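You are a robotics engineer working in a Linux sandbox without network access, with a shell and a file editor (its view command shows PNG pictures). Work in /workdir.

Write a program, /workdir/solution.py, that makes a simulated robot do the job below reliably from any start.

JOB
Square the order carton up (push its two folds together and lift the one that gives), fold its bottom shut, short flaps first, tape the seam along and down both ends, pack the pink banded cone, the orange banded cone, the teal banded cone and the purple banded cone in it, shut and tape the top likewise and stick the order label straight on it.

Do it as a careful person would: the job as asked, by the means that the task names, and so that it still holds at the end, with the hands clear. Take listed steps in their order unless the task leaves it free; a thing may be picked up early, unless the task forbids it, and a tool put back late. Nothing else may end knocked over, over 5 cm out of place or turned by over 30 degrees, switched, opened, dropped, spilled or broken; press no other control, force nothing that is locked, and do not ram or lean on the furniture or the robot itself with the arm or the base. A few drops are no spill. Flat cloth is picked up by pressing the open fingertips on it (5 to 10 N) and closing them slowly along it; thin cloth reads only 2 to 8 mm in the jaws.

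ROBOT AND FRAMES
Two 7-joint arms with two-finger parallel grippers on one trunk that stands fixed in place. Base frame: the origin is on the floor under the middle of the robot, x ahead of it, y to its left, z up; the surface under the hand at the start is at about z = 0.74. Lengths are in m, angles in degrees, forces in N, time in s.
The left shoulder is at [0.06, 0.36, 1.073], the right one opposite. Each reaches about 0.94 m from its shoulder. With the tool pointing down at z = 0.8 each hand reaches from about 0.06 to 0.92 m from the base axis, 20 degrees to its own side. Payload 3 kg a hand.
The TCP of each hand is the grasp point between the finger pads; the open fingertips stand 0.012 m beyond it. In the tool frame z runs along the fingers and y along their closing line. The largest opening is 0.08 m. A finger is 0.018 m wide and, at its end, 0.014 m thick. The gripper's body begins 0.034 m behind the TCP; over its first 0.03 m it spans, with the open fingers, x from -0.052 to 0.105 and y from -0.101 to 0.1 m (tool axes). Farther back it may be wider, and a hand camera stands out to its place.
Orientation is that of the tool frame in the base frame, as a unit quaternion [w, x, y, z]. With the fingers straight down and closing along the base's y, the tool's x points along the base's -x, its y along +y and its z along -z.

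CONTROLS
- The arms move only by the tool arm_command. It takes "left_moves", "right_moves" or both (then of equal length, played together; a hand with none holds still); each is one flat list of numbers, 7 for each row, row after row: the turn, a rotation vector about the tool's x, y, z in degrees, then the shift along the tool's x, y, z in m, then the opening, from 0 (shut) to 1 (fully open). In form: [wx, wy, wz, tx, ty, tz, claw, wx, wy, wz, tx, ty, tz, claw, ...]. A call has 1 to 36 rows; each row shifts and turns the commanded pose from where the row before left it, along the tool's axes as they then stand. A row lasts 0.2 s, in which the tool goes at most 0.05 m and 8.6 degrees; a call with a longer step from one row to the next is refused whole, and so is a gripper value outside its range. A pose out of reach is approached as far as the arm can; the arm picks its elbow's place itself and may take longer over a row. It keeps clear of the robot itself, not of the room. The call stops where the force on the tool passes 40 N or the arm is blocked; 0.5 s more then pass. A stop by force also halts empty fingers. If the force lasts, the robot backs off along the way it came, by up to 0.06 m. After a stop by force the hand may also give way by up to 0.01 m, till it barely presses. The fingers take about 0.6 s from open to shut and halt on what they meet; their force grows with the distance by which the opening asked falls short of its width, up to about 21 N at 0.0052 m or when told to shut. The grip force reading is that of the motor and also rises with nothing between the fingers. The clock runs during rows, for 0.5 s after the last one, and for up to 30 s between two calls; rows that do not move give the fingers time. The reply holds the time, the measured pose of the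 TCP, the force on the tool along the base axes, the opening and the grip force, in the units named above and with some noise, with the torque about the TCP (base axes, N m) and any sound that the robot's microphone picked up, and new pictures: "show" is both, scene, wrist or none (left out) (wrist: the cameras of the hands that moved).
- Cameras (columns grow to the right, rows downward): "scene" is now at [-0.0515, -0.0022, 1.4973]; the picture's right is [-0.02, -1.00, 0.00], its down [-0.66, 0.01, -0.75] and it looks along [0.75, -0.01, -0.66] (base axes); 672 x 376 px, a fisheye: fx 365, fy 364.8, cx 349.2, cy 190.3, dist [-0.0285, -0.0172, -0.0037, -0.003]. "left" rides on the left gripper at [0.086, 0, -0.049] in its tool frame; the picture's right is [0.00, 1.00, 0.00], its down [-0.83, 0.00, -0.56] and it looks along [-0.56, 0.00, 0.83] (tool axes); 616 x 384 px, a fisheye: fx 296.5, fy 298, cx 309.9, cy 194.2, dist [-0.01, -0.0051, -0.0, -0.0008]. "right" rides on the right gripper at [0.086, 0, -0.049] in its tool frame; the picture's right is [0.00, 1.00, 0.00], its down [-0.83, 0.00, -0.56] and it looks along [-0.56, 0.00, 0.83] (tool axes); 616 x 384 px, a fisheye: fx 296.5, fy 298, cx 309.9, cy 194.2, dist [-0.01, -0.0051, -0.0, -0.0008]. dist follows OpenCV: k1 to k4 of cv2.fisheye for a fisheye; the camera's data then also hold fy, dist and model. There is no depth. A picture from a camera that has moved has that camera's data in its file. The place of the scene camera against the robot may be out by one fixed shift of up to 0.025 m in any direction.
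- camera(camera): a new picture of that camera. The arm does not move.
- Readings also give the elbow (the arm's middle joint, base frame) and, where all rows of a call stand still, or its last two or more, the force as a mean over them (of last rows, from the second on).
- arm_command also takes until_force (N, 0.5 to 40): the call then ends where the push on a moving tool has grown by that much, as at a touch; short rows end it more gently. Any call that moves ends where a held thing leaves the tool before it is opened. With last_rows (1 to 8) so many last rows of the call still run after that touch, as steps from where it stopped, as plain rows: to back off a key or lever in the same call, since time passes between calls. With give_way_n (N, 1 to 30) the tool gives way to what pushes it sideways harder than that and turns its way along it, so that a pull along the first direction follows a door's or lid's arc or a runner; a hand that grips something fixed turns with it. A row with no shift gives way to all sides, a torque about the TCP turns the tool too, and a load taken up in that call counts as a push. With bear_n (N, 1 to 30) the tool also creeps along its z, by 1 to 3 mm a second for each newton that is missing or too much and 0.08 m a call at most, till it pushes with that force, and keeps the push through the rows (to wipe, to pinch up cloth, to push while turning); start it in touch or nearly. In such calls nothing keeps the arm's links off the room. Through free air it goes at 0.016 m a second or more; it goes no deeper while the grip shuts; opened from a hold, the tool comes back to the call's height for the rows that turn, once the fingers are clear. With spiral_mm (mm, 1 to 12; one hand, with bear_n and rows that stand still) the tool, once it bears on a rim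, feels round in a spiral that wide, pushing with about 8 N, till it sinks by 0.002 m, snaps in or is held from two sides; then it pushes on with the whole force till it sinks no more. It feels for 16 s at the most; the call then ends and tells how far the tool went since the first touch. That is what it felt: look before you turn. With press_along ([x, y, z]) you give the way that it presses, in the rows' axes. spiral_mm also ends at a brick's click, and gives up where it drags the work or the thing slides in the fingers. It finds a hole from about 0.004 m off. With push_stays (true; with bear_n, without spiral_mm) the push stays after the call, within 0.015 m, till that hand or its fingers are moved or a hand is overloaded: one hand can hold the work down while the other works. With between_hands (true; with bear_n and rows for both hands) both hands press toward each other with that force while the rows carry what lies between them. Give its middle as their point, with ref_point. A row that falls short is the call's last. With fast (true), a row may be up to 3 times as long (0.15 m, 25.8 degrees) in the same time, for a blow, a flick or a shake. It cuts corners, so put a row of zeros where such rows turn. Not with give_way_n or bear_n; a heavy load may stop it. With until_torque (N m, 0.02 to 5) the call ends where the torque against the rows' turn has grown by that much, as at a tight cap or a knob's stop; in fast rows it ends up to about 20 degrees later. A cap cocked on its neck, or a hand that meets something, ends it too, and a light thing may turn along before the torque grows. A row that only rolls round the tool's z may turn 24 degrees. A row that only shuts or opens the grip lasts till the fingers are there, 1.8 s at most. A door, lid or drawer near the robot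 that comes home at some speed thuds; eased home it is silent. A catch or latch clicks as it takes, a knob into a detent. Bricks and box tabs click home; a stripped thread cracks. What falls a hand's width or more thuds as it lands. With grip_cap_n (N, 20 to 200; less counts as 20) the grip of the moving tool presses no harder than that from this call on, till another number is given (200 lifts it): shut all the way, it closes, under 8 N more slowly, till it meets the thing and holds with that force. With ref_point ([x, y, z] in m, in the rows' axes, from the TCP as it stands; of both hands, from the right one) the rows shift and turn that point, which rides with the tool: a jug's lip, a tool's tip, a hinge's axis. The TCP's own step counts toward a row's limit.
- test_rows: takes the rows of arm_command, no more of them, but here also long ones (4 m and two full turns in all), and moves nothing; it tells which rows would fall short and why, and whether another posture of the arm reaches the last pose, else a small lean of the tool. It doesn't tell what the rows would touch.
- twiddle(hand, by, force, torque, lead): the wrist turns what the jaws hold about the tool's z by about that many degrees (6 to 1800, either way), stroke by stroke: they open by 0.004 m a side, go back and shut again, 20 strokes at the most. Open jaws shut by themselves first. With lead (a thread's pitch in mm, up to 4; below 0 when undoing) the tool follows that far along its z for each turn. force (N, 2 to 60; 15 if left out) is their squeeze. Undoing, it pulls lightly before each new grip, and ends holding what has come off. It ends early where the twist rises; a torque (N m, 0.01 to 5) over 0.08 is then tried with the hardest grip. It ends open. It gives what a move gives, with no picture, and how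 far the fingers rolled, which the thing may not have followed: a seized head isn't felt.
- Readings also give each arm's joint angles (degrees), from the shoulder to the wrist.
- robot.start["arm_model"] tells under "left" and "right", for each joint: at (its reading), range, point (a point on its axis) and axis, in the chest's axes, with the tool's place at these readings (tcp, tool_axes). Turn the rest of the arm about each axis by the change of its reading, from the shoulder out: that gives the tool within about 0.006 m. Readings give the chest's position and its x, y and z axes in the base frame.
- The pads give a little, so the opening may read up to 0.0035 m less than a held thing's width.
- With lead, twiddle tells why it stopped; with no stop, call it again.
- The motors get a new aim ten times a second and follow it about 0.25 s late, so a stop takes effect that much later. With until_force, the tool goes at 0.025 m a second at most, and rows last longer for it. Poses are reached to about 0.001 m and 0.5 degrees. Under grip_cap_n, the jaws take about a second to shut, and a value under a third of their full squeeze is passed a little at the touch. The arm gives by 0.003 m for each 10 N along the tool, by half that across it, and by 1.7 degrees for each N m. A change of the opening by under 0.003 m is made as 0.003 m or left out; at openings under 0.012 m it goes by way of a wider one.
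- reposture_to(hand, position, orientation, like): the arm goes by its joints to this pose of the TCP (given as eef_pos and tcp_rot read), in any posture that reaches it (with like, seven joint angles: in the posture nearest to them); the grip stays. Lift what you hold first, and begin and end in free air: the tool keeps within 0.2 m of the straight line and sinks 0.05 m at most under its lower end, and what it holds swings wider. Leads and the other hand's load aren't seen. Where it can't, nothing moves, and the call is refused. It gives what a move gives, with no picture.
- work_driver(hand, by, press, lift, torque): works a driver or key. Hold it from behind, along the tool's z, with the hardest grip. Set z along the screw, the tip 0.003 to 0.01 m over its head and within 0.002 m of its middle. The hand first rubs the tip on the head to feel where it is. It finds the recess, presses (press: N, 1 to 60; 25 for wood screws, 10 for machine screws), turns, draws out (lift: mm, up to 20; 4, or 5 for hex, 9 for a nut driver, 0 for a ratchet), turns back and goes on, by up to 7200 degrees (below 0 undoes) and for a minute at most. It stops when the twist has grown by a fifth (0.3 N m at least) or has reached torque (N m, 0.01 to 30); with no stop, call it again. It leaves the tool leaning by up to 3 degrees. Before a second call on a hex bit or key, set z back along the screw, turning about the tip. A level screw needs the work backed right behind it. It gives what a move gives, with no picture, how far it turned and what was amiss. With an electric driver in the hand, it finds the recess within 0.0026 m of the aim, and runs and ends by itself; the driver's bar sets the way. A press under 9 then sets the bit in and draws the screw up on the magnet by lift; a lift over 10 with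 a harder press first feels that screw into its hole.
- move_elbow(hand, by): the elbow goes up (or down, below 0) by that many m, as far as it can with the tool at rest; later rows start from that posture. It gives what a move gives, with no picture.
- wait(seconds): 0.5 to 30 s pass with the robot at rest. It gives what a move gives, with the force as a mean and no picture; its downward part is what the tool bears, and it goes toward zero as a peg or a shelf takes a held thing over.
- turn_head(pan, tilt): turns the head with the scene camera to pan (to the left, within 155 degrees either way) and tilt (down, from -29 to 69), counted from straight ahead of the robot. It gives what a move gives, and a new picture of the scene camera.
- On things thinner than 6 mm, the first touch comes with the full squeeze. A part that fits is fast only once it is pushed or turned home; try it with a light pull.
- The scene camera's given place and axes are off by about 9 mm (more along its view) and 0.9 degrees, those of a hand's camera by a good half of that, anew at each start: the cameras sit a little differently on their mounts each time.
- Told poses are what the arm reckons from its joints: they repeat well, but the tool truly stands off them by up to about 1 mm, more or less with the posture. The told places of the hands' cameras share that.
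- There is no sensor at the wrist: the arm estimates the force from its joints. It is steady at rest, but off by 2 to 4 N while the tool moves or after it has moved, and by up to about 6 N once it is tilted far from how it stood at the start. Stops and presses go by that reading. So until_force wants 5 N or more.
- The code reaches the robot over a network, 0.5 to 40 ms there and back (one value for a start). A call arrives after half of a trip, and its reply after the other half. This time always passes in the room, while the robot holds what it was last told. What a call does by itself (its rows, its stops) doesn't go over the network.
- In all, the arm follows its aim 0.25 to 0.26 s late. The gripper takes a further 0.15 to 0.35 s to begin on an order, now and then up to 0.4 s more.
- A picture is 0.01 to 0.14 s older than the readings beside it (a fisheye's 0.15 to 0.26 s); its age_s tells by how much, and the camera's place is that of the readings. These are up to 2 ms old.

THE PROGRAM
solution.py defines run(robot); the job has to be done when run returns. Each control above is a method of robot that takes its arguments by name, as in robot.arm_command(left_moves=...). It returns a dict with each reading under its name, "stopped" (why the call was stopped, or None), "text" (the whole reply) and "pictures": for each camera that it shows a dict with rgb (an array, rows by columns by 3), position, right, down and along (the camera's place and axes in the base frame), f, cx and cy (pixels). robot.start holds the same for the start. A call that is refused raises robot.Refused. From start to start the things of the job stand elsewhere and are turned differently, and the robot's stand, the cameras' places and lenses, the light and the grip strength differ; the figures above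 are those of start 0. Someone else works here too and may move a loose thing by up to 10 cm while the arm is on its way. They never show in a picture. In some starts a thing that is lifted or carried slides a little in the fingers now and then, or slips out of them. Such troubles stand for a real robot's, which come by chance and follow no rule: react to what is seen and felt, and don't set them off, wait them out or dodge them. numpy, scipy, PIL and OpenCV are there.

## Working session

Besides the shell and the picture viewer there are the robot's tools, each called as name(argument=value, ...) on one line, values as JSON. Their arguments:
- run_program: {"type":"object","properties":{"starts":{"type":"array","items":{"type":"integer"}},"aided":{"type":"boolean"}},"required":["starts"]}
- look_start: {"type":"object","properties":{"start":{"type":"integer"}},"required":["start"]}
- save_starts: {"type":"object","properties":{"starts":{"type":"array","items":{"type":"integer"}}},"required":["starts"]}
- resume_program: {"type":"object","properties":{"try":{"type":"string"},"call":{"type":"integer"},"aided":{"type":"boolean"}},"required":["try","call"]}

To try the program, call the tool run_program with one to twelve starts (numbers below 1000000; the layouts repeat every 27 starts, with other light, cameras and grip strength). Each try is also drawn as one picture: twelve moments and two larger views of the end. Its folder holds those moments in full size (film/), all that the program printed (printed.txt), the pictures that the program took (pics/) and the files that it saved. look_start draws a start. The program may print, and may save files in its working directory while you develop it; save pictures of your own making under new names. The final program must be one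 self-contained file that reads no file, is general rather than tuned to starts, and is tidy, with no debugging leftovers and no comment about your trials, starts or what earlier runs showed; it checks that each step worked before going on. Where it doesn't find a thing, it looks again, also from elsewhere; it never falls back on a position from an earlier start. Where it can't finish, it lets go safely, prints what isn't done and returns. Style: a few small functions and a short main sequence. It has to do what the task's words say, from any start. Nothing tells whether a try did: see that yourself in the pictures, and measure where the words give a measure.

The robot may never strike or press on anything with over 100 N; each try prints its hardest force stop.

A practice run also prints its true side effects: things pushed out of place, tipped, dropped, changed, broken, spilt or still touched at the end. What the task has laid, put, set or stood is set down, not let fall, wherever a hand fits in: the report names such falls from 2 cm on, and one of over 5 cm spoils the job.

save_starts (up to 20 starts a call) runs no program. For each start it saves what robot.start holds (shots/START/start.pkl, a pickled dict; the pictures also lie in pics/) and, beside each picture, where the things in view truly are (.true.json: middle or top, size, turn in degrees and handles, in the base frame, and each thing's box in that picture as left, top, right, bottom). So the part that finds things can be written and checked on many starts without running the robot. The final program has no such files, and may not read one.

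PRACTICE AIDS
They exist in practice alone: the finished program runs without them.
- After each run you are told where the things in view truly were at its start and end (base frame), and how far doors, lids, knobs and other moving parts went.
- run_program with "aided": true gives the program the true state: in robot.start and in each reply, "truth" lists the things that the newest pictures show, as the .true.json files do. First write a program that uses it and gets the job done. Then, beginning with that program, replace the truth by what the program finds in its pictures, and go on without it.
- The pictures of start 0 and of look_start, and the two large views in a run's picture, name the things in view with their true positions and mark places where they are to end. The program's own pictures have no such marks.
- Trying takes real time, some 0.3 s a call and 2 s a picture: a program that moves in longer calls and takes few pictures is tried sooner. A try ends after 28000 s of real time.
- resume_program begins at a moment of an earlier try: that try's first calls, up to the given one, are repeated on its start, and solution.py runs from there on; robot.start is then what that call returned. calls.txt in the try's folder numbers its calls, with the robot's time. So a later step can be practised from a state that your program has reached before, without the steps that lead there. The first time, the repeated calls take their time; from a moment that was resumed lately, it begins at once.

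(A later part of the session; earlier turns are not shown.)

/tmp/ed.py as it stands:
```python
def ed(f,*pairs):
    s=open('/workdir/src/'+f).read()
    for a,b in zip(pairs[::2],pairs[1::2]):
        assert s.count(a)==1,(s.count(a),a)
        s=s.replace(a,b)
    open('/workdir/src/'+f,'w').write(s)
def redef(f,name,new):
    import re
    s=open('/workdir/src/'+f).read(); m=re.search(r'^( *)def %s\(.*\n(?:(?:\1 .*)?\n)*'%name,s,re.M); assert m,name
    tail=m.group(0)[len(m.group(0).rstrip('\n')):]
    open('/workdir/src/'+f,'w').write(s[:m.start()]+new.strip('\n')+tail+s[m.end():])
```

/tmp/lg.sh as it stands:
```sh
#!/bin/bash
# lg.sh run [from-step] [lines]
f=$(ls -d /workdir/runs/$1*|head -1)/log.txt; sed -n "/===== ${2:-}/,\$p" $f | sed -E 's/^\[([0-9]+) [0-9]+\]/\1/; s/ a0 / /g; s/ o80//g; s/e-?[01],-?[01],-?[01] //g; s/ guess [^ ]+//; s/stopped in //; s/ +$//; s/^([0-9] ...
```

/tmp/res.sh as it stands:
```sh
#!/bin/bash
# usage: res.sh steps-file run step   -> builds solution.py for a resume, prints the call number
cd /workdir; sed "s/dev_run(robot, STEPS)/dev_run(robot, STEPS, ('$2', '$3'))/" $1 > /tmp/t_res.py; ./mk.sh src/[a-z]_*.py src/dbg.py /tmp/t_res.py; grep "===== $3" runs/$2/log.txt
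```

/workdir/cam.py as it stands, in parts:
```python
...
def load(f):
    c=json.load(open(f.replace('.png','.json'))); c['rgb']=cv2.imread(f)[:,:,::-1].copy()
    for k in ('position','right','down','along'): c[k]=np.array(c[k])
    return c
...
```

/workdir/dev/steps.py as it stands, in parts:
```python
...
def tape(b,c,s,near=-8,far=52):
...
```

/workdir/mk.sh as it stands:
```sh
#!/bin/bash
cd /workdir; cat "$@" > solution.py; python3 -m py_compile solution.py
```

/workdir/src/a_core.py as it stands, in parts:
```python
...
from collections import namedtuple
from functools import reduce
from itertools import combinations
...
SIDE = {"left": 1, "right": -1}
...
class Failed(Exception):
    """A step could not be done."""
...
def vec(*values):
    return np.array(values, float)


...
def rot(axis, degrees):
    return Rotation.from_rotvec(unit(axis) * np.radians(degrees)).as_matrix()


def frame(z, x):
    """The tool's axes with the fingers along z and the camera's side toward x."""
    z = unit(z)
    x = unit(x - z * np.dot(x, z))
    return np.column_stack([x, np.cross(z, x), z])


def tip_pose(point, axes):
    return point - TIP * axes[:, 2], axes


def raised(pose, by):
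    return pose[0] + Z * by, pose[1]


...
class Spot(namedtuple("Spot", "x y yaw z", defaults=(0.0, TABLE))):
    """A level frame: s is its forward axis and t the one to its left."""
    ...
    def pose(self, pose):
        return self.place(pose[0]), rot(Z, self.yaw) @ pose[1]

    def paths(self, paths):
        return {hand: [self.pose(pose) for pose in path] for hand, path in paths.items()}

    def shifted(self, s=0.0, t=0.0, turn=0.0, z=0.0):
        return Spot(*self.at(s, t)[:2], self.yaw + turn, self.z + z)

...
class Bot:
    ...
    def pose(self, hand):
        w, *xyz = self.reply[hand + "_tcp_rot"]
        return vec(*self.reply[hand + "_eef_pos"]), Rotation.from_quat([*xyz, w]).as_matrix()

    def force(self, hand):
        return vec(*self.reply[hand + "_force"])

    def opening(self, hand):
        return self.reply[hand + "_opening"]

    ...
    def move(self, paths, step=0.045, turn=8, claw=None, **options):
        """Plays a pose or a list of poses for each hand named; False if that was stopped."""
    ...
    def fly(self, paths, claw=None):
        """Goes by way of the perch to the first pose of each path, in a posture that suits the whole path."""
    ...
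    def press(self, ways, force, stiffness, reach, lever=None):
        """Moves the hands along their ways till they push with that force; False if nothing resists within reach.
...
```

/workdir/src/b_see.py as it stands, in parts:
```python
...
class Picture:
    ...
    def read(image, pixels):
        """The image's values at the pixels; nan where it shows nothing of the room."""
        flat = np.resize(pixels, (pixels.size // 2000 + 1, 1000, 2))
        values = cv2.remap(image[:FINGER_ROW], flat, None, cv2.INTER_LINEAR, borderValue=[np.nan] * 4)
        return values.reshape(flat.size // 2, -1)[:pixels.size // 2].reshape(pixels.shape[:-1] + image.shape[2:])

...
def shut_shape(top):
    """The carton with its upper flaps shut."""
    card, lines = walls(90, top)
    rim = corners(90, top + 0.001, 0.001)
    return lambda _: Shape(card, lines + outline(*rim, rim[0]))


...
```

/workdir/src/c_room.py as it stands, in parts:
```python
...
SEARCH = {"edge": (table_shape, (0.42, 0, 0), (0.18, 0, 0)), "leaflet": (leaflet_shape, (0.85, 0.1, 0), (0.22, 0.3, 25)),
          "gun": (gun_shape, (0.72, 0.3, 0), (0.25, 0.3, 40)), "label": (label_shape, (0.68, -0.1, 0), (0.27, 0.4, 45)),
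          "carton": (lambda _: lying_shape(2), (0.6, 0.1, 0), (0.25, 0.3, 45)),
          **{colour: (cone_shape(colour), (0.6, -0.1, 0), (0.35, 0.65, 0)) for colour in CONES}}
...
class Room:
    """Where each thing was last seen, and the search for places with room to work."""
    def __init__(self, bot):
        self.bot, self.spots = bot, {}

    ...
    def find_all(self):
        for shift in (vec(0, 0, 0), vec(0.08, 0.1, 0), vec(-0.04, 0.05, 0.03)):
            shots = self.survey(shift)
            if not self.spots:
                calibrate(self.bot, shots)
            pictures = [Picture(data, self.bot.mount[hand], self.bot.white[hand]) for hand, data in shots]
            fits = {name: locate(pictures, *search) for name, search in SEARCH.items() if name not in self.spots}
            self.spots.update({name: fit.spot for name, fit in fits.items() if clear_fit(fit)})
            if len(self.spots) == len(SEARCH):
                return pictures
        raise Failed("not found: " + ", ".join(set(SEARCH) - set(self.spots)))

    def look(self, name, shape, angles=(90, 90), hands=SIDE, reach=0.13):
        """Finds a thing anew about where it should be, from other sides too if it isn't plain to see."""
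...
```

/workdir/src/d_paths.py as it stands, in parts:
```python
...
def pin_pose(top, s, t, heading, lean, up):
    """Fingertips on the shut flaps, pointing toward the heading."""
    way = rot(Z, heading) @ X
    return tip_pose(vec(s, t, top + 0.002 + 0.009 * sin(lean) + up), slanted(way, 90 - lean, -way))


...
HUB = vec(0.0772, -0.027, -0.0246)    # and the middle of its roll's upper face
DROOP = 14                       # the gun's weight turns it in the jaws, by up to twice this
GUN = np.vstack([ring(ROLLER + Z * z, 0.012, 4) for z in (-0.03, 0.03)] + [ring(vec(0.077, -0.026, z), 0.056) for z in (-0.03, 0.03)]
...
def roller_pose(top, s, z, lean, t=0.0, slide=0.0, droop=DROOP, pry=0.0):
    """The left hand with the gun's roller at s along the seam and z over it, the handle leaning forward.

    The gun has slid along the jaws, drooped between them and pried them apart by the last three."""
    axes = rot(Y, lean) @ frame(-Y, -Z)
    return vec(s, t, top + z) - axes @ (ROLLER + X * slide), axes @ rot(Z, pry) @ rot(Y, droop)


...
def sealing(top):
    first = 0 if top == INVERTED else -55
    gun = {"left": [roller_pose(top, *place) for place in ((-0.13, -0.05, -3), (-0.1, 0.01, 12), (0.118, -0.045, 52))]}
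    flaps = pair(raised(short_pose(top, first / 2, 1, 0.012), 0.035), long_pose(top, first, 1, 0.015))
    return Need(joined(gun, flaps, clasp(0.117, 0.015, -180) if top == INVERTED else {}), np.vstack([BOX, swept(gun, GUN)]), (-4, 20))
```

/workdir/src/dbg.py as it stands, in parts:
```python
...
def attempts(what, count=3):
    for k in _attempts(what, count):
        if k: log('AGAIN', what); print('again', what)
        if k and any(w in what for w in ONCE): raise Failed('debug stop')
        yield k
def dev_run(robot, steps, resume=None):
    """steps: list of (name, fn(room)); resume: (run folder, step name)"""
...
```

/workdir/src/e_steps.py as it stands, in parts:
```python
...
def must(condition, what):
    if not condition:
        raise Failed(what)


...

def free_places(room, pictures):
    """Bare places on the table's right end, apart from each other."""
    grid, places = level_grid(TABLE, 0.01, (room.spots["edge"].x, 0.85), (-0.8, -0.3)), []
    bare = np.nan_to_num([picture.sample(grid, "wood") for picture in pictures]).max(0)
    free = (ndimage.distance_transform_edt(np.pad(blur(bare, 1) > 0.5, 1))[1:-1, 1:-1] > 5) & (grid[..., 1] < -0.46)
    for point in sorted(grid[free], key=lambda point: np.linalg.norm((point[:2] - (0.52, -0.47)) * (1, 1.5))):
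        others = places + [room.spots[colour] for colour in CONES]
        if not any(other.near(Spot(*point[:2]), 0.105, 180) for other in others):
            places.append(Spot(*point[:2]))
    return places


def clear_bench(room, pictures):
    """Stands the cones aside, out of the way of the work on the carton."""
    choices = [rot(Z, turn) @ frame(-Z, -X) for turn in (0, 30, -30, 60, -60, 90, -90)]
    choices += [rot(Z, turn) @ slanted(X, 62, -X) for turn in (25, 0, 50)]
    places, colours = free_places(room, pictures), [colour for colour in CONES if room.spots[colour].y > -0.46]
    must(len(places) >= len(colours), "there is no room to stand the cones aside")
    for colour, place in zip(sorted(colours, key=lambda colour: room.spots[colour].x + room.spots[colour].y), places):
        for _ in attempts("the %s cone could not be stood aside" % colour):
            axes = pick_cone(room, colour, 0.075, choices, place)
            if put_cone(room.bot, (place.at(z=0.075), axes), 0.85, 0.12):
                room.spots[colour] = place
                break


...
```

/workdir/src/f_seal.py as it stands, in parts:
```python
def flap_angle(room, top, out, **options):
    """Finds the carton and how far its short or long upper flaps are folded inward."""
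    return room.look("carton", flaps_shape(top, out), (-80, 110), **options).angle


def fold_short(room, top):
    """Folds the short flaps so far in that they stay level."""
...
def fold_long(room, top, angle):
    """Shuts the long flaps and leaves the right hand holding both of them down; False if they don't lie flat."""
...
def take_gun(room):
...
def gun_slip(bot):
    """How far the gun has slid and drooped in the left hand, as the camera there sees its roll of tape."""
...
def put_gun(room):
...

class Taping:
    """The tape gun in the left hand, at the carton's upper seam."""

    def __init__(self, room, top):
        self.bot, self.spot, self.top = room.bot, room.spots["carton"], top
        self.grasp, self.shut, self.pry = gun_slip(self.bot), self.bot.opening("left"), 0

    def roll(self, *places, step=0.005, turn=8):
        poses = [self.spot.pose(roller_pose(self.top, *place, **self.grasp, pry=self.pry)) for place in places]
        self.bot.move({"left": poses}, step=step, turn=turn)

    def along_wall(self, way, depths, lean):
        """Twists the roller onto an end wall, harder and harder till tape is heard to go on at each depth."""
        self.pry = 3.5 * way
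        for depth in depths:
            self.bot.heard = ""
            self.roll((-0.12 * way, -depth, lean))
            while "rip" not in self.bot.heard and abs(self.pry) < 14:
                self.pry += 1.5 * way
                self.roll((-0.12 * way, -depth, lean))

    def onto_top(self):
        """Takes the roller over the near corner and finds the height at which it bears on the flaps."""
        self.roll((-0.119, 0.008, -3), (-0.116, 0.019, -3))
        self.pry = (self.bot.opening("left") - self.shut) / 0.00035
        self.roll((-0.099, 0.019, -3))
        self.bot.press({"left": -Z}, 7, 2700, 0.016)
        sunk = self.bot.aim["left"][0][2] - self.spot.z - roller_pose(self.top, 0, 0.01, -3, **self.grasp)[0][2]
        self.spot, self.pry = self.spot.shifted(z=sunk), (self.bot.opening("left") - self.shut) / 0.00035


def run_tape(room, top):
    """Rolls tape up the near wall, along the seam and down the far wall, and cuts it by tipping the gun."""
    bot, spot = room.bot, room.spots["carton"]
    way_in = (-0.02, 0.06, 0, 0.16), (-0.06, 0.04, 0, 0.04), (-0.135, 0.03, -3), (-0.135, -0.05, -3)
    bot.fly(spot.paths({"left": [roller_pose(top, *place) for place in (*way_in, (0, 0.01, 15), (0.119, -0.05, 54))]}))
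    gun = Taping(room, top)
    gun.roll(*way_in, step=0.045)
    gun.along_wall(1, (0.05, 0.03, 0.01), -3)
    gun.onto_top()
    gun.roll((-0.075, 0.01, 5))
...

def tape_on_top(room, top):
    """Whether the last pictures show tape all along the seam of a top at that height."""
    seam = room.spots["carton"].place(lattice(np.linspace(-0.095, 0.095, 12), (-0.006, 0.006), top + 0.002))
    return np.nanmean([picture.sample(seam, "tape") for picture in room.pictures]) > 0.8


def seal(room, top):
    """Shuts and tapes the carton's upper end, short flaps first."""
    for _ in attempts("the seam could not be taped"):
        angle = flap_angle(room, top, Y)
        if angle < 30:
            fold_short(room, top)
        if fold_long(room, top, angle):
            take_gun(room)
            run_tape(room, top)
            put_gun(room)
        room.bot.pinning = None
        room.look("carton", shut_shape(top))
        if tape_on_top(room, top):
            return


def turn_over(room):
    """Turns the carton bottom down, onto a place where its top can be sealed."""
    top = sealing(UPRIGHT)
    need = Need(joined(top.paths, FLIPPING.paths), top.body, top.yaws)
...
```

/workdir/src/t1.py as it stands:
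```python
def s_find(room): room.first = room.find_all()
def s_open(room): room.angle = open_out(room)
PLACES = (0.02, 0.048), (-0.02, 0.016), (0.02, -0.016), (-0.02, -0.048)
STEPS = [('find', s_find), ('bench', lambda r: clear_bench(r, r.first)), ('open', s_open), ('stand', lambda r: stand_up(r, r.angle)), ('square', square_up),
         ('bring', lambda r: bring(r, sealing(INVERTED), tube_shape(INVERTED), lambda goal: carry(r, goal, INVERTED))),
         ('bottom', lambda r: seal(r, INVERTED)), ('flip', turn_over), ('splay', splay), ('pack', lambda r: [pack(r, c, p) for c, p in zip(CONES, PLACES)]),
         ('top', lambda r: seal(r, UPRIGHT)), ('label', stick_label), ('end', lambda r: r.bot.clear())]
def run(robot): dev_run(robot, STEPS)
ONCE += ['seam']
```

View /workdir/v/a.png

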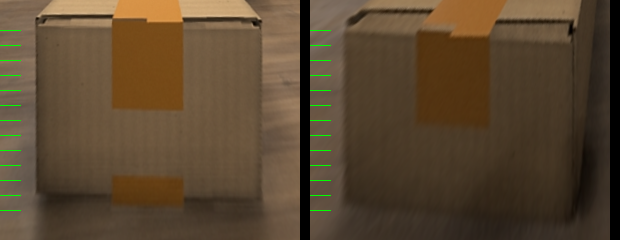

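```bash
cd /workdir; cat > /tmp/e2.py <<'E'
import sys,re; sys.path.insert(0,'/tmp')
from ed import *
s=open('/workdir/src/f_seal.py').read()
a=s.index('class Taping'); b=s.index('def tape_on_top')
s=s[:a]+'''class Taping:
    """The tape gun in the left hand at the carton's upper seam; bare holds the places on the end walls that lack tape."""

    def __init__(self, room, top, bare):
        self.bot, self.spot, self.top, self.bare = room.bot, room.spots["carton"], top, bare
        self.grasp, self.shut, self.pry = gun_slip(self.bot), self.bot.opening("left"), 0

    def roll(self, *places, step=0.005, turn=8):
        poses = [self.spot.pose(roller_pose(self.top, *place, **self.grasp, pry=self.pry)) for place in places]
        self.bot.heard = ""
        must(self.bot.move({"left": poses}, step=step, turn=turn) and self.bot.opening("left") > 0.018, "the tape run broke off")
        return self.bot.heard

    def along_wall(self, way, places):
        """Twists the roller onto an end wall, harder and harder till the tape is heard to go on at each place."""
        self.pry = 3.5 * way
        for place in places:
            while "rip" not in self.roll(place):
                if place not in self.bare or abs(self.pry) > 18:
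                    break
                self.pry += 1.5 * way
            else:
                self.bare.discard(place)

    def onto_top(self):
        """Takes the roller over the near corner and finds the height at which it bears on the flaps."""
        self.roll((-0.12, 0.008, -3), (-0.117, 0.019, -3))
        self.pry = (self.bot.opening("left") - self.shut) / PRYING
        self.roll((-0.099, 0.019, -3))
        must(self.bot.press({"left": -Z}, 7.5, 2700, 0.02), "the roller found no carton")
        sunk = self.bot.aim["left"][0][2] - self.spot.z - roller_pose(self.top, 0, 0.01, -3, **self.grasp)[0][2]
        self.spot, self.pry = self.spot.shifted(z=sunk), (self.bot.opening("left") - self.shut) / PRYING


def run_tape(room, top, bare):
    """Rolls tape up the near wall, along the seam and down the far wall, and cuts it by tipping the gun."""
    bot, spot = room.bot, room.spots["carton"]
    way_in = (-0.02, 0.06, 0, 0.16), (-0.06, 0.04, 0, 0.04), (-0.135, 0.03, -3), (-0.135, -0.05, -3)
    side_pin = [spot.pose(pin_pose(top, 0, -0.058, 90, 38, up)) for up in (0.02, -0.011)]
    bot.fly(spot.paths({"left": [roller_pose(top, *place) for place in (*way_in, (0, 0.01, 15), FAR_END[-1])]}))
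    gun = Taping(room, top, bare)
    gun.roll(*way_in, step=0.045)
    gun.along_wall(1, NEAR_END)
    gun.onto_top()
    gun.roll((-0.075, 0.01, 5))
    bot.move({"right": [raised(bot.aim["right"], 0.025), side_pin[0]]})
    bot.move({"right": side_pin[1]}, step=0.01)
    gun.roll((0, 0.01, 12), (0.104, 0.009, 25), step=0.008)
    gun.roll((0.118, 0.014, 35), (0.129, 0.008, 47), (0.129, -0.012, 58))
    gun.along_wall(-1, FAR_END)
    any("snap" in gun.roll((0.121, -0.05, lean), turn=3) for lean in (40, 35, 30))
    gun.roll((0.145, -0.05, 40))
    gun.roll((0.145, 0.05, 25), (0.02, 0.08, 0, 0.16), step=0.02)


'''+s[b:]
open('/workdir/src/f_seal.py','w').write(s)
redef('f_seal.py','seal','''
def seal(room, top):
    """Shuts and tapes the carton's upper end, short flaps first."""
    bot, bare = room.bot, set(NEAR_END + FAR_END)
    for _ in attempts("the seam could not be taped", 4):
        angle = flap_angle(room, top, Y)
        if angle < 30:
            fold_short(room, top)
        if fold_long(room, top, angle):
            take_gun(room)
            with suppress(Failed):
                run_tape(room, top, bare)
            bot.pinning = None
            put_gun(room)
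        bot.pinning = None
        room.look("carton", shut_shape(top))
        if tape_on_top(room, top) and not bare:
            return
''')
ed('a_core.py','from functools','from contextlib import suppress\nfrom functools')
ed('d_paths.py','''DROOP = 14 ''','''PRYING = 0.00035                 # the jaws open by this for each degree that the handle is twisted between them
NEAR_END = [(-0.12, -depth, -3) for depth in (0.05, 0.03, 0.01)]    # the roller's places and leans on the end walls
FAR_END = [(0.12, -depth, 58) for depth in (0.012, 0.031, 0.05)]
DROOP = 14 ''','(0.118, -0.045, 52))]}','(0.125, -0.05, 58))]}')
ed('c_room.py','''                return pictures
        raise Failed("not found''','''                self.pictures = pictures
                return
        raise Failed("not found''','self.bot, self.spots = bot, {}','self.bot, self.spots, self.pictures = bot, {}, []')
ed('e_steps.py','def free_places(room, pictures):','def free_places(room):','for picture in pictures]).max(0)','for picture in room.pictures]).max(0)','def clear_bench(room, pictures):','def clear_bench(room):','free_places(room, pictures), [','free_places(room), [')
ed('t1.py','def s_find(room): room.first = room.find_all()\n','',"('find', s_find), ('bench', lambda r: clear_bench(r, r.first))","('find', Room.find_all), ('bench', clear_bench)","ONCE += ['seam']","")
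E
python3 /tmp/e2.py; ./mk.sh src/[a-z]_*.py src/dbg.py src/t1.py
```

```text
(no output)
```

run_program(starts=[101,102,103], aided=true)

```text
start 101: the program ran to its end; ended at 302 s after 189 calls; force stops 3, the hardest at 45 N; side effects: none; picture: runs/065_start101/film.png
truly, at the start (base frame, m): pink banded cone middle [0.502, -0.121, 0.787], turned -145.0 degrees; order carton inside top [0.454, 0.202, 0.818], turned -76.0 degrees; orange banded cone middle [0.49, -0.202, 0.787], turned 15.0 degrees; teal banded cone middle [0.394, -0.083, 0.787], turned 59.0 degrees; purple banded cone middle [0.563, -0.231, 0.787], turned -97.0 degrees; order label middle [0.658, -0.116, 0.815], turned -76.0 degrees; order carton left wall middle [0.499, 0.245, 0.748], turned to 2.0 degrees (shut 90.0, open 0.0); order carton left top flap middle [0.591, 0.269, 0.748], turned to 0.0 degrees (shut 90.0, open 0.0); order carton front top flap middle [0.603, 0.241, 0.742], turned to 0.0 degrees (shut 90.0, open 0.0); order carton left bottom flap middle [0.407, 0.222, 0.748], turned to 0.0 degrees (shut 90.0, open 0.0); order carton back wall middle [0.544, 0.071, 0.751], turned to 178.0 degrees (shut 90.0, open 0.0); order carton front bottom flap middle [0.411, 0.192, 0.742], turned to 0.0 degrees (shut 90.0, open 0.0); label feeder middle [0.683, -0.109, 0.777], turned -76.0 degrees; order carton back top flap middle [0.64, 0.095, 0.751], turned to 0.0 degrees (shut 90.0, open 0.0); order carton back bottom flap middle [0.448, 0.046, 0.751], turned to 0.0 degrees (shut 90.0, open 0.0); order carton right wall middle [0.552, 0.042, 0.744], turned to 2.0 degrees (shut 90.0, open 0.0)
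truly, at the end (base frame, m): pink banded cone middle [0.556, -0.571, 0.787], turned -145.0 degrees; order carton inside top [0.488, 0.22, 0.819], turned -113.0 degrees; orange banded cone middle [0.516, -0.473, 0.787], turned 14.0 degrees; teal banded cone middle [0.627, -0.471, 0.787], turned 60.0 degrees; purple banded cone middle [0.405, -0.47, 0.787], turned -97.0 degrees; order label middle [0.658, -0.116, 0.815], turned -76.0 degrees; order carton left bottom flap middle [0.463, 0.264, 0.748], turned to 0.2 degrees (shut 90.0, open 0.0); order carton left wall middle [0.55, 0.226, 0.748], turned to 2.0 degrees (shut 90.0, open 0.0)
truly, parts that move: order carton left wall turns from 90 (shut) to 0 (open) degrees: 2 at the start, 2 to 2 on the way, 2 at the end; order carton left top flap turns from 90 (shut) to 0 (open) degrees: 0 at the start, 0 to 0.3 on the way, 0.3 at the end; order carton front top flap turns from 90 (shut) to 0 (open) degrees: 0 at the start, 0 to 0.1 on the way, 0 at the end; order carton left bottom flap turns from 90 (shut) to 0 (open) degrees: 0 at the start, 0 to 0.2 on the way, 0.2 at the end; order carton back wall turns from 90 (shut) to 0 (open) degrees: 178 at the start, 178 to 178 on the way, 178 at the end; order carton front bottom flap turns from 90 (shut) to 0 (open) degrees: 0 at the start, 0 to 0.1 on the way, 0 at the end; order carton back top flap turns from 90 (shut) to 0 (open) degrees: 0 at the start, 0 to 0.6 on the way, 0.6 at the end; order carton back bottom flap turns from 90 (shut) to 0 (open) degrees: 0 at the start, 0 to 0.4 on the way, 0.4 at the end
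again the carton would not open
again the flat carton could not be slid into the open
again the flat carton could not be slid into the open
again the carton would not open
FAILED open Failed('the carton would not open')

start 102: the program ran to its end; ended at 306 s after 191 calls; force stops 3, the hardest at 44 N; side effects: none; picture: runs/065_start102/film.png
truly, at the start (base frame, m): pink banded cone middle [0.405, -0.046, 0.787], turned 34.0 degrees; order carton inside top [0.528, 0.203, 0.819], turned -77.0 degrees; orange banded cone middle [0.43, -0.168, 0.787], turned 174.0 degrees; teal banded cone middle [0.486, -0.083, 0.787], turned 156.0 degrees; purple banded cone middle [0.667, -0.254, 0.787], turned -117.0 degrees; order label middle [0.693, -0.098, 0.815], turned -80.0 degrees; order carton left wall middle [0.575, 0.245, 0.748], turned to 2.0 degrees (shut 90.0, open 0.0); order carton left top flap middle [0.667, 0.266, 0.748], turned to 0.0 degrees (shut 90.0, open 0.0); red tape gun middle [0.606, 0.437, 0.769], turned 4.0 degrees; order carton front top flap middle [0.678, 0.238, 0.742], turned to -0.0 degrees (shut 90.0, open 0.0); order carton left bottom flap middle [0.482, 0.223, 0.748], turned to 0.0 degrees (shut 90.0, open 0.0); order carton front bottom flap middle [0.485, 0.193, 0.742], turned to -0.0 degrees (shut 90.0, open 0.0); order carton back wall middle [0.616, 0.069, 0.751], turned to 178.0 degrees (shut 90.0, open 0.0); order carton back top flap middle [0.712, 0.092, 0.751], turned to 0.0 degrees (shut 90.0, open 0.0); order carton back bottom flap middle [0.52, 0.047, 0.751], turned to 0.0 degrees (shut 90.0, open 0.0); order carton right wall middle [0.623, 0.04, 0.744], turned to 2.0 degrees (shut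 90.0, open 0.0)
truly, at the end (base frame, m): pink banded cone middle [0.413, -0.469, 0.787], turned 34.0 degrees; order carton inside top [0.506, 0.219, 0.819], turned -116.0 degrees; orange banded cone middle [0.525, -0.47, 0.787], turned 173.0 degrees; teal banded cone middle [0.634, -0.469, 0.787], turned 156.0 degrees; purple banded cone middle [0.484, -0.57, 0.787], turned -117.0 degrees; order label middle [0.693, -0.098, 0.815], turned -80.0 degrees; order carton left bottom flap middle [0.483, 0.263, 0.748], turned to 0.3 degrees (shut 90.0, open 0.0); order carton left wall middle [0.569, 0.222, 0.748], turned to 2.0 degrees (shut 90.0, open 0.0)
truly, parts that move: order carton left wall turns from 90 (shut) to 0 (open) degrees: 2 at the start, 2 to 2 on the way, 2 at the end; order carton left top flap turns from 90 (shut) to 0 (open) degrees: 0 at the start, 0 to 0.3 on the way, 0.3 at the end; order carton front top flap turns from 90 (shut) to 0 (open) degrees: -0 at the start, -0 to 0.1 on the way, 0 at the end; order carton left bottom flap turns from 90 (shut) to 0 (open) degrees: 0 at the start, 0 to 0.3 on the way, 0.3 at the end; order carton front bottom flap turns from 90 (shut) to 0 (open) degrees: -0 at the start, -0 to 0.1 on the way, 0 at the end; order carton back wall turns from 90 (shut) to 0 (open) degrees: 178 at the start, 178 to 178 on the way, 178 at the end; order carton back top flap turns from 90 (shut) to 0 (open) degrees: 0 at the start, 0 to 0.6 on the way, 0.6 at the end; order carton back bottom flap turns from 90 (shut) to 0 (open) degrees: 0 at the start, 0 to 0.6 on the way, 0.6 at the end
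again the flat carton could not be slid into the open
again the flat carton could not be slid into the open
again the carton would not open
again the carton would not open
FAILED open Failed('the carton would not open')

start 103: the program ran to its end; ended at 325 s after 206 calls; force stops 3, the hardest at 42 N; side effects: none; picture: runs/065_start103/film.png
truly, at the start (base frame, m): pink banded cone middle [0.479, -0.284, 0.787], turned -75.0 degrees; order carton inside top [0.538, 0.113, 0.818], turned -88.0 degrees; orange banded cone middle [0.443, -0.189, 0.787], turned 71.0 degrees; teal banded cone middle [0.77, 0.071, 0.787], turned -177.0 degrees; purple banded cone middle [0.43, -0.1, 0.787], turned -58.0 degrees; order label middle [0.642, -0.22, 0.815], turned -114.0 degrees; label feeder middle [0.666, -0.231, 0.777], turned -114.0 degrees; order carton right bottom flap middle [0.504, -0.069, 0.744], turned to -0.0 degrees (shut 90.0, open 0.0); order carton left wall middle [0.591, 0.145, 0.748], turned to 2.0 degrees (shut 90.0, open 0.0); order carton back bottom flap middle [0.499, -0.039, 0.751], turned to 0.0 degrees (shut 90.0, open 0.0); order carton left bottom flap middle [0.496, 0.141, 0.748], turned to 0.0 degrees (shut 90.0, open 0.0); order carton right wall middle [0.599, -0.065, 0.744], turned to 2.0 degrees (shut 90.0, open 0.0); red tape gun middle [0.637, 0.325, 0.769], turned -3.0 degrees; order carton left top flap middle [0.686, 0.149, 0.748], turned to 0.0 degrees (shut 90.0, open 0.0); order carton back wall middle [0.598, -0.035, 0.751], turned to 178.0 degrees (shut 90.0, open 0.0); order carton front bottom flap middle [0.493, 0.111, 0.742], turned to 0.0 degrees (shut 90.0, open 0.0)
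truly, at the end (base frame, m): pink banded cone middle [0.514, -0.47, 0.787], turned -75.0 degrees; order carton inside top [0.543, 0.128, 0.819], turned -117.0 degrees; orange banded cone middle [0.624, -0.469, 0.787], turned 71.0 degrees; teal banded cone middle [0.554, -0.57, 0.787], turned -178.0 degrees; purple banded cone middle [0.445, -0.549, 0.787], turned -58.0 degrees; order label middle [0.642, -0.22, 0.815], turned -114.0 degrees; label feeder middle [0.666, -0.231, 0.777], turned -114.0 degrees; order carton left bottom flap middle [0.521, 0.174, 0.748], turned to 0.2 degrees (shut 90.0, open 0.0)
truly, parts that move: order carton right bottom flap turns from 90 (shut) to 0 (open) degrees: -0 at the start, -0 to -0 on the way, -0 at the end; order carton left wall turns from 90 (shut) to 0 (open) degrees: 2 at the start, 2 to 2 on the way, 2 at the end; order carton back bottom flap turns from 90 (shut) to 0 (open) degrees: 0 at the start, 0 to 0.5 on the way, 0.5 at the end; order carton left bottom flap turns from 90 (shut) to 0 (open) degrees: 0 at the start, 0 to 0.2 on the way, 0.2 at the end; order carton right wall turns from 90 (shut) to 0 (open) degrees: 2 at the start, 2 to 2 on the way, 2 at the end; order carton left top flap turns from 90 (shut) to 0 (open) degrees: 0 at the start, 0 to 0.2 on the way, 0.2 at the end; order carton back wall turns from 90 (shut) to 0 (open) degrees: 178 at the start, 178 to 178 on the way, 178 at the end; order carton front bottom flap turns from 90 (shut) to 0 (open) degrees: 0 at the start, 0 to 0.1 on the way, -0 at the end
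again the flat carton could not be slid into the open
again the flat carton could not be slid into the open
again the carton would not open
again the carton would not open
again the flat carton could not be slid into the open
FAILED open Failed('the carton would not open')
```

```bash
cd /workdir; /tmp/lg.sh 065_start101 open 32 | cut -c1-150;  /tmp/lg.sh 065_start103 open 22| cut -c1-150; for r in runs/05[0-2]*; do grep -q "===== open" $r/log.txt && { /tmp/lg.sh $(basename $r) open 22 | cut -c1-150; break; }; done
```

```text
===== open after call 71
  fit slide_flat/look [11, 12] card 524,147,14.2 a90 c1.00 s0.58 true ? lw=2
  plan open_out/slide_flat 497,135,-20.6 cost 0.70 here 0.82
84 s_open/open_out | l 475,340,777 F0,2,0 | r 573,-46,778 F0,0,1
85 s_open/open_out | l 474,340,757 F2,3,0 | r 573,-46,758 F0,-2,-1
86 s_open/open_out | l 477,330,756 F0,4,1 | r 571,-36,758 F-1,-1,-2
87 open_out/press | l 478,327,756 e-2,5,-1 F-3,15,2 | r 570,-33,758 e2,-5,1 F1,-12,2
88 open_out/press | l 477,327,756 e-4,9,-1 a1 F-4,24,4 | r 570,-32,758 e3,-10,1 F2,-22,4
89 s_open/open_out | r 570,-30,787 e4,-12,-1 a1 F4,-23,1
90 s_open/open_out | r 568,-18,833 e23,-81,-60 a8 F-1,-1,0 !q22,33,14,110,-22,43,-54 STOP row 12 (right hand): the force on the tool passed its limit
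91 s_open/open_out | r 562,-2,871 F-1,1,-2
92 s_open/open_out | l 473,346,756 e-4,13,-1 a1 F0,1,-1 | r 566,-18,871 F-1,0,-2
  fit open_out/look [13, 14] card 524,153,14.5 a3 c0.99 s0.58 true ? lw=2
AGAIN the carton would not open
  fit slide_flat/look [15, 16] card 524,153,14.4 a90 c0.99 s0.58 true ? lw=2
  plan open_out/slide_flat 498,134,-21.2 cost 0.66 here 0.96
112 open_out/slide_flat | l 525,153,769 F0,1,1
113 slide_flat/press | l 524,153,765 F1,1,1
114 slide_flat/press | l 525,153,764 e0,0,3 F-3,3,10
115 open_out/slide_flat | l 500,134,765 e2,-1,4 a1 F5,3,9
AGAIN the flat carton could not be slid into the open
  fit slide_flat/look [17, 18] card 500,135,-14.5 a90 c1.00 s0.58 true ? bw=178 lw=2
  plan open_out/slide_flat 505,120,-24.6 cost 0.30 here 0.47
127 open_out/slide_flat | l 500,135,769 F2,1,1
128 slide_flat/press | l 500,135,765 F1,2,2
129 slide_flat/press | l 500,135,765 e0,0,3 F-1,3,8
130 slide_flat/press | l 500,135,765 e0,0,4 F-2,3,10
131 open_out/slide_flat | l 506,120,765 e1,0,4 F-1,6,10
AGAIN the flat carton could not be slid into the open
  fit slide_flat/look [19, 20] card 505,118,-23.8 a90 c1.00 s0.58 true ?
  plan open_out/slide_flat 505,118,-23.8 cost 0.19 here 0.19
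144 s_open/open_out | l 585,300,778 F-2,2,-2 | r 424,-64,777 F-1,-1,-1
===== open after call 71
  fit slide_flat/look [11, 12] card 594,41,2.5 a90 c1.00 s0.59 true ? bw=178 lw=2
  plan open_out/slide_flat 517,54,-11.8 cost 1.10 here 2.56
83 open_out/slide_flat | l 595,41,769 F0,0,0
84 slide_flat/press | l 595,41,765 F0,-1,2
85 slide_flat/press | l 595,41,764 e1,0,3 F-2,0,7
86 slide_flat/press | l 595,41,764 e1,0,4 F-1,1,9
87 open_out/slide_flat | l 520,53,764 e3,-1,4 F4,-1,9
AGAIN the flat carton could not be slid into the open
  fit slide_flat/look [13, 14] card 524,53,-9.7 a90 c1.00 s0.62 true ? bw=178 lw=2
  plan open_out/slide_flat 552,31,-28.0 cost 0.65 here 1.24
99 open_out/slide_flat | l 524,54,768 F-1,0,1
100 slide_flat/press | l 524,54,765 F0,0,2
101 slide_flat/press | l 524,53,764 e0,0,3 F-2,2,8
102 slide_flat/press | l 524,53,764 e0,0,4 F-3,2,10
103 open_out/slide_flat | l 552,31,764 e0,0,4 F-4,3,9
AGAIN the flat carton could not be slid into the open
  fit slide_flat/look [15, 16] card 550,32,-24.8 a90 c1.00 s0.62 true ?
  plan open_out/slide_flat 549,31,-26.0 cost 0.46 here 0.48
116 s_open/open_out | l 633,212,778 F1,2,-1 | r 466,-147,777 F-1,0,1
117 s_open/open_out | l 634,213,756 F1,2,0 | r 466,-148,757 F-2,0,1
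118 s_open/open_out | l 629,204,756 F1,4,0 | r 470,-140,757 F-2,-1,1
```

```bash
cd /workdir; for r in runs/04[89]* runs/05[0-2]*; do grep -q "===== open" $r/log.txt && { echo $r; /tmp/lg.sh $(basename $r) open 40 | grep -v slide_flat | head -11| cut -c1-150; break; }; done; /tmp/lg.sh 065_start103 open 60| grep -A7 "^119" | cut -c1-150; /tmp/lg.sh 065_start102 open 60| grep -m1 -A4 "open_out/press" | cut -c1-150; grep -n "def open" -A22 dev/steps.py | cut -c1-220 | head -30
```

```text
runs/048_start0
===== open after call 71
89 fly/clear | l 520,50,924 e20,-220,-256 F-4,1,0 !q22,13,12,126,-4,42,9 | r 548,-26,1187 e48,244,7 F-1,2,-3 o68 !q14,7,11,96,32,84,15
101 s_open/open_out | l 624,231,776 e0,0,2 F-3,0,1 | r 431,-122,777 F0,3,-1
102 s_open/open_out | l 623,231,755 F-2,0,2 | r 432,-122,758 F-2,1,0
103 s_open/open_out | l 619,222,754 F-2,1,0 | r 436,-113,757 F1,2,-1
104 open_out/press | l 617,220,755 F-2,2,2 | r 437,-111,757 F0,2,0
105 open_out/press | l 617,220,755 e2,3,1 F2,8,2 | r 438,-110,756 e-2,-3,0 F-3,-5,1
106 open_out/press | l 618,220,755 e3,5,1 F4,12,2 | r 438,-110,756 e-3,-5,0 F-5,-10,2
107 open_out/press | l 618,220,756 e4,7,2 F5,15,2 | r 438,-110,756 e-3,-6,-1 a1 F-7,-12,2
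108 open_out/press | l 617,220,756 e4,8,2 F7,17,3 | r 438,-110,756 e-4,-7,-1 a1 F-7,-15,2
109 open_out/press | l 617,220,756 e5,8,2 a1 F7,19,3 | r 438,-110,756 e-4,-7,-1 a1 F-9,-15,2
119 open_out/press | l 628,202,758 e2,7,1 F7,14,1 | r 472,-137,756 e-2,-5,-1 F-7,-14,4
120 open_out/press | l 628,202,758 e4,11,2 a1 F10,22,3 | r 473,-137,755 e-3,-9,-2 a1 F-10,-23,7
121 s_open/open_out | r 474,-134,785 e-4,-10,-3 a1 F-11,-22,2
122 s_open/open_out | r 481,-120,832 e-32,-72,-61 a8 F-1,-1,1 !q20,18,10,135,-14,35,-24 STOP row 13 (right hand): the force on the tool passed its lim
123 s_open/open_out | r 485,-108,871 F-1,0,0
124 s_open/open_out | l 637,225,756 e6,19,-1 a1 F1,0,2 !q20,39,-5,115,-39,30,-63 | r 479,-122,872 F0,0,1
  fit open_out/look [17, 18] card 553,41,-24.3 a2 c1.00 s0.61 true ? lw=2
AGAIN the carton would not open
120 open_out/press | l 599,276,758 e2,6,1 F7,12,3 | r 431,-57,756 e-2,-5,-1 a1 F-6,-14,2
121 open_out/press | l 598,276,758 e4,10,2 a1 F10,21,4 | r 431,-56,756 e-4,-9,-1 a1 F-10,-23,4
122 s_open/open_out | r 432,-54,785 e-4,-10,-3 a1 F-12,-22,1
123 s_open/open_out | r 440,-42,828 e-35,-72,-64 a9 F-1,0,-1 !q26,20,14,132,-13,38,-13 STOP row 12 (right hand): the force on the tool passed its limi
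124 s_open/open_out | r 446,-28,871 F0,-1,0
```

```bash
cd /workdir; for r in runs/049* runs/05[0-2]*; do grep -q "===== open" $r/log.txt && { echo $r; /tmp/lg.sh $(basename $r) open 40 | grep -B3 -A2 -m1 -E "^[0-9]+ s_open/open_out \| r" | cut -c1-150;  /tmp/lg.sh $(basename $r) open 40 | grep -m1 "fit open_out"; }; done; grep -n -i "fold\|crease" dev/steps.py dev/e[1-9].py | cut -c1-260 | head -12; grep -n "^def " dev/steps.py | cut -c1-60 | paste -sd' '
```

```text
runs/049_start0
103 open_out/press | l 611,226,756 e3,5,2 F3,11,2 | r 444,-110,756 e-2,-5,-1 F-6,-8,0
104 open_out/press | l 610,227,757 e5,10,3 a1 F6,21,3 | r 444,-110,755 e-3,-9,-2 a1 F-9,-16,3
105 open_out/press | l 610,227,757 e5,11,3 a1 F9,22,2 | r 444,-110,755 e-4,-10,-2 a1 F-11,-18,2
106 s_open/open_out | r 445,-106,785 e-4,-9,-2 a1 F-12,-20,0
107 s_open/open_out | r 486,-25,892 e0,-3,0 F-4,-4,0
108 s_open/open_out | r 458,-80,871 F2,2,-1
  fit open_out/look [15, 16] card 513,46,-26.5 a34 c0.98 s0.61 true 519,60,63.4 bw=146 lw=34 rw=34
1:def axes(psi): s=rot(Z,psi)@X; return s,np.cross(Z,s) 2:def short_flaps(b,c,s,c2=None,s2=None,a0=0): 14:def long_flaps(b,c,s): 22:def holder(c,s,sh,dz,kap=55,lam=48): 24:def flip(b,c,s,c2=None,s2=None,grip=.007): 39:def in_flap(hinge,out,a,r,R,gap=0,finger=0): 43:def splay(b,c,s): 55:def pack(b,c,s,name,ds,dt): 63:def splay_short(b,c,s): 69:def out_flap(hinge,out,a,r,R,gap=0,finger=0): 72:def close_short(b,c,s,a0): 83:def pin(c,s,sh,tt,kap,lam,dz=0): 85:def close_long(b,c,s,a0): 98:def tape(b,c,s,near=-8,far=52):
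```

```bash
cd /workdir; cat > /tmp/t4h.py <<'E'
def tru(bot):
    NCALL[0]+=1; T={t['name']:t for t in bot.robot.camera(camera='scene').get('truth') or []}
    for n,t in T.items():
        if n in('order carton left wall','order carton right wall'): return t['now']
        if n in('order carton back wall',): return 180-t['now']
def tipc(side,gap,h,lean):
    axes=rot(X,lean*side)@frame(-Z,Y*side); return tip_pose(vec(0,side*(0.183+gap),h)+0.009*axes[:,0],axes)
def P(*a): print(*a,file=open('feel.txt','a'))
def variants(room,vs):
    bot=room.bot; spot=room.look("carton", SEARCH["carton"][0]).spot
    def go(gl,gr,hl,hr,ll,lr,**k): return bot.move(spot.paths({'left':[tipc(1,gl,hl,ll)],'right':[tipc(-1,gr,hr,lr)]}),**k)
    bot.fly(spot.paths({'left':[tipc(1,.012,.12,0),tipc(1,.012,0,0)],'right':[tipc(-1,.012,.12,0),tipc(-1,.012,0,0)]}),claw=1)
    for ll,lr,h,l2,r2,up in vs:
        go(.012,.012,.02,.02,ll,lr); go(.012,.012,h,h,ll,lr); g=0; out=[]
        f=lambda:(bot.force('left')-bot.force('right'))@spot.t/2
        for _ in range(8):
            go(g,g,h,h,ll,lr,step=.004)
            if f()>14: break
            g-=max(.001,(16-f())/2800)
        out.append('g%.0f f%.0f a%s'%(g*1e3,f(),tru(bot)))
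        go(g,g,h+up,h+up+.012,l2,r2,step=.003,turn=3); out.append('f%.0f a%s'%(f(),tru(bot)))
        go(g-.004,g-.004,h+up,h+up+.025,l2,r2,step=.003); out.append('f%.0f a%s'%(f(),tru(bot)))
        go(g+.003,g+.003,h,h+.002,ll,lr,step=.005); go(.012,.012,h,h+.002,ll,lr,step=.005)
        P((ll,lr,h,l2,r2,up),' | '.join(out))
E
cat /tmp/t4h.py - > /tmp/t4.py <<'E'
def s_x(room):
    room.spots['carton']=Spot(.55,.032,-24.8); room.bot.aim={h:room.bot.pose(h) for h in SIDE}
    variants(room,[(20,20,.0025,20,20,0),(0,0,.002,0,0,0),(-5,-5,.003,-5,-5,0),(8,8,.002,8,8,0),(0,0,.0033,-15,-15,.007),(20,0,.002,20,-15,0),(0,20,.002,0,20,0),(35,35,.002,35,35,0)])
STEPS=[('open',s_x)]
def run(robot): dev_run(robot, STEPS)
E
/tmp/res.sh /tmp/t4.py 065_start103 open
```

```text
===== open after call 71
```

resume_program(try="065_start103", call=103, aided=true)

```text
start 103: the program ran to its end; ended at 273 s after 115 calls; force stops 0; side effects: none; picture: runs/066_start103/film.png
truly, at the start (base frame, m): pink banded cone middle [0.479, -0.284, 0.787], turned -75.0 degrees; order carton inside top [0.538, 0.113, 0.818], turned -88.0 degrees; orange banded cone middle [0.443, -0.189, 0.787], turned 71.0 degrees; teal banded cone middle [0.77, 0.071, 0.787], turned -177.0 degrees; purple banded cone middle [0.43, -0.1, 0.787], turned -58.0 degrees; order label middle [0.642, -0.22, 0.815], turned -114.0 degrees; label feeder middle [0.666, -0.231, 0.777], turned -114.0 degrees; order carton right bottom flap middle [0.504, -0.069, 0.744], turned to -0.0 degrees (shut 90.0, open 0.0); order carton left wall middle [0.591, 0.145, 0.748], turned to 2.0 degrees (shut 90.0, open 0.0); order carton back bottom flap middle [0.499, -0.039, 0.751], turned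 to 0.0 degrees (shut 90.0, open 0.0); order carton left bottom flap middle [0.496, 0.141, 0.748], turned to 0.0 degrees (shut 90.0, open 0.0); order carton right wall middle [0.599, -0.065, 0.744], turned to 2.0 degrees (shut 90.0, open 0.0); red tape gun middle [0.637, 0.325, 0.769], turned -3.0 degrees; order carton left top flap middle [0.686, 0.149, 0.748], turned to 0.0 degrees (shut 90.0, open 0.0); order carton back wall middle [0.598, -0.035, 0.751], turned to 178.0 degrees (shut 90.0, open 0.0); order carton front bottom flap middle [0.493, 0.111, 0.742], turned to 0.0 degrees (shut 90.0, open 0.0)
truly, at the end (base frame, m): pink banded cone middle [0.514, -0.47, 0.787], turned -75.0 degrees; order carton inside top [0.533, 0.127, 0.818], turned -115.0 degrees; orange banded cone middle [0.624, -0.469, 0.787], turned 71.0 degrees; teal banded cone middle [0.554, -0.57, 0.787], turned -178.0 degrees; purple banded cone middle [0.445, -0.549, 0.787], turned -58.0 degrees; order label middle [0.642, -0.22, 0.815], turned -114.0 degrees; order carton left wall middle [0.595, 0.131, 0.748], turned to 2.0 degrees (shut 90.0, open 0.0); order carton right wall middle [0.506, -0.06, 0.744], turned to 2.0 degrees (shut 90.0, open 0.0); red tape gun middle [0.639, 0.326, 0.769], turned -3.0 degrees; order carton back wall middle [0.519, -0.032, 0.751], turned to 178.0 degrees (shut 90.0, open 0.0); order carton left top flap middle [0.681, 0.091, 0.748], turned to 0.0 degrees (shut 90.0, open 0.0); order carton left bottom flap middle [0.509, 0.171, 0.748], turned to 0.0 degrees (shut 90.0, open 0.0); order carton right top flap middle [0.593, -0.099, 0.744], turned to -0.0 degrees (shut 90.0, open 0.0); order carton right bottom flap middle [0.42, -0.019, 0.744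], turned to -0.0 degrees (shut 90.0, open 0.0); order carton front top flap middle [0.672, 0.062, 0.742], turned to 0.1 degrees (shut 90.0, open 0.0); order carton front bottom flap middle [0.493, 0.145, 0.742], turned to 0.2 degrees (shut 90.0, open 0.0)
truly, parts that move: order carton right bottom flap turns from 90 (shut) to 0 (open) degrees: -0 at the start, -0 to -0 on the way, -0 at the end; order carton left wall turns from 90 (shut) to 0 (open) degrees: 2 at the start, 2 to 2.1 on the way, 2 at the end; order carton back bottom flap turns from 90 (shut) to 0 (open) degrees: 0 at the start, 0 to 0 on the way, 0 at the end; order carton left bottom flap turns from 90 (shut) to 0 (open) degrees: 0 at the start, 0 to 0 on the way, 0 at the end; order carton right wall turns from 90 (shut) to 0 (open) degrees: 2 at the start, 2 to 2 on the way, 2 at the end; order carton left top flap turns from 90 (shut) to 0 (open) degrees: 0 at the start, 0 to 0 on the way, 0 at the end; order carton back wall turns from 90 (shut) to 0 (open) degrees: 178 at the start, 177.9 to 178 on the way, 178 at the end; order carton front bottom flap turns from 90 (shut) to 0 (open) degrees: 0 at the start, 0 to 0.2 on the way, 0.2 at the end
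```

```bash
cd /workdir; cat runs/066*/feel.txt
```

```text
(20, 20, 0.0025, 20, 20, 0) g-6 f14 a2.0 | f13 a2.0 | f21 a2.0
(0, 0, 0.002, 0, 0, 0) g-9 f15 a2.0 | f16 a2.0 | f24 a2.1
(-5, -5, 0.003, -5, -5, 0) g-9 f14 a2.0 | f14 a2.0 | f21 a2.0
(8, 8, 0.002, 8, 8, 0) g-8 f14 a2.0 | f13 a2.0 | f20 a2.1
(0, 0, 0.0033, -15, -15, 0.007) g-9 f16 a2.0 | f12 a2.0 | f20 a2.0
(20, 0, 0.002, 20, -15, 0) g-7 f15 a2.0 | f12 a2.0 | f21 a2.0
(0, 20, 0.002, 0, 20, 0) g-6 f15 a2.0 | f14 a2.0 | f22 a2.0
(35, 35, 0.002, 35, 35, 0) g-42 f1 a2.0 | f1 a2.0 | f1 a2.0
```

```bash
cd /workdir; python3 - <<'E'
import json,glob,pickle,numpy as np
T={}
for f in glob.glob('runs/066*/p0*.pkl'): T.update(pickle.load(open(f,'rb'))['truth'])
for f in glob.glob('runs/065_start103/p01[5-6]*.pkl'): T.update(pickle.load(open(f,'rb'))['truth'])
for n,t in T.items():
    if 'wall' in n or n=='order carton' or 'front top' in n or 'inside' in n: print({k:v for k,v in t.items() if k not in('box','kind')})
E
ls dev/*.py | xargs grep -l "0.18[23]" | paste -sd' '; grep -h -n "0*\.18[23]" dev/e*.py | cut -c1-250 | head -8
```

```text
{'name': 'order carton inside', 'top': [0.532, 0.121, 0.818], 'size': [0.198, 0.138], 'yaw': -115.0}

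16:    G=rot(Z,g['yaw']); p=np.array(g['centre'])+G@A(.1405-.182,-.0495+.033,0); p[2]=.77
1:ROLLER=A(-.182,-.033,0)
```

```bash
cd /workdir; python3 - <<'E'
import json,glob,pickle,numpy as np
T={}
for f in sorted(glob.glob('shots/*/*scene*.true.json')+glob.glob('shots/*/pics/*scene*.true.json'))[:1]:
    d=json.load(open(f)); d=d if isinstance(d,list) else d.get('things',d)
    for t in d:
        if 'wall' in t['name'] or 'top flap' in t['name'] or t['name']=='order carton': print({k:v for k,v in t.items() if k not in('box','kind','box_px')})
E
grep -ln "left wall" dev/*.py | paste -sd' '; cut -c1-230 dev/e3.py | head -30
```

```text
{'name': 'order carton left wall', 'centre': [0.583, 0.264, 0.748], 'moves': 'turns', 'axis': [-0.98, 0.21, 0.0], 'pivot': [0.567, 0.191, 0.749], 'now': 2.0, 'shut_open': [90.0, 0.0]}
{'name': 'order carton left top flap', 'centre': [0.676, 0.244, 0.748], 'handles': [[0.705, 0.238, 0.748]], 'moves': 'turns', 'axis': [0.21, 0.98, -0.03], 'pivot': [0.639, 0.252, 0.748], 'now': 0.0, 'shut_open': [90.0, 0.0]}
{'name': 'order carton front top flap', 'centre': [0.673, 0.214, 0.742], 'handles': [[0.703, 0.208, 0.742]], 'moves': 'turns', 'axis': [-0.21, -0.98, 0.0], 'pivot': [0.636, 0.222, 0.742], 'now': 0.0, 'shut_open': [90.0, 0.0]}
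{'name': 'order carton back wall', 'centre': [0.545, 0.088, 0.751], 'moves': 'turns', 'axis': [-0.98, 0.21, 0.0], 'pivot': [0.523, -0.015, 0.749], 'now': 178.0, 'shut_open': [90.0, 0.0]}
dev/e5.py
ROLLER=A(-.182,-.033,0)
def gp(c,lean):
    R=rot(Y,lean)@frame(-Y,Z); return c-R@ROLLER,R
def st(b):
    r=b.r.wait(seconds=.5); print('     F',r['left_force'],'T',r['left_torque'],r['left_opening'])
def run(robot):
    b = Bot(robot); b.claw['left']=0
    p,R=look_pose(A(.63,-.09,.885),A(.63,.1,.79),Y+Z)
    b.mv('right',A(p[0],p[1]-.05,1.0),R)
    c=A(.58,.11,.7525+.013)
    b.mv('left',*gp(c+Z*.01,15),step=.03); st(b)
    b.mv('right',p,R,show='wrist')
    b.mv('left',*gp(c-Z*.01,15),until_force=6); st(b)
    p0,R0=b.pose('left'); c=p0+R0@ROLLER; print(c)
    b.mv('left',*gp(c-Z*.002,15)); st(b); b.pic('right')
    for d in (.01,.03,.06):
        b.mv('left',b.pose('left')[0]+X*(.01 if d<.02 else .03),None,step=.005); st(b); b.pic('right')
    b.mv('left',b.pose('left')[0]+X*.02+Z*.02,None,step=.005); st(b); b.pic('right'); b.tr('inside'); b.tr('tape')
    p0,R0=b.pose('left'); c=p0+R0@ROLLER
    for l in (0,-20,-35):
        b.mv('left',*gp(c,l),step=.01); st(b); b.pic('right')
    b.mv('left',b.pose('left')[0]+X*.02+Z*.02,None,step=.005); st(b); b.pic('right');b.pic('scene'); b.tr('inside'); b.tr('tape')
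```

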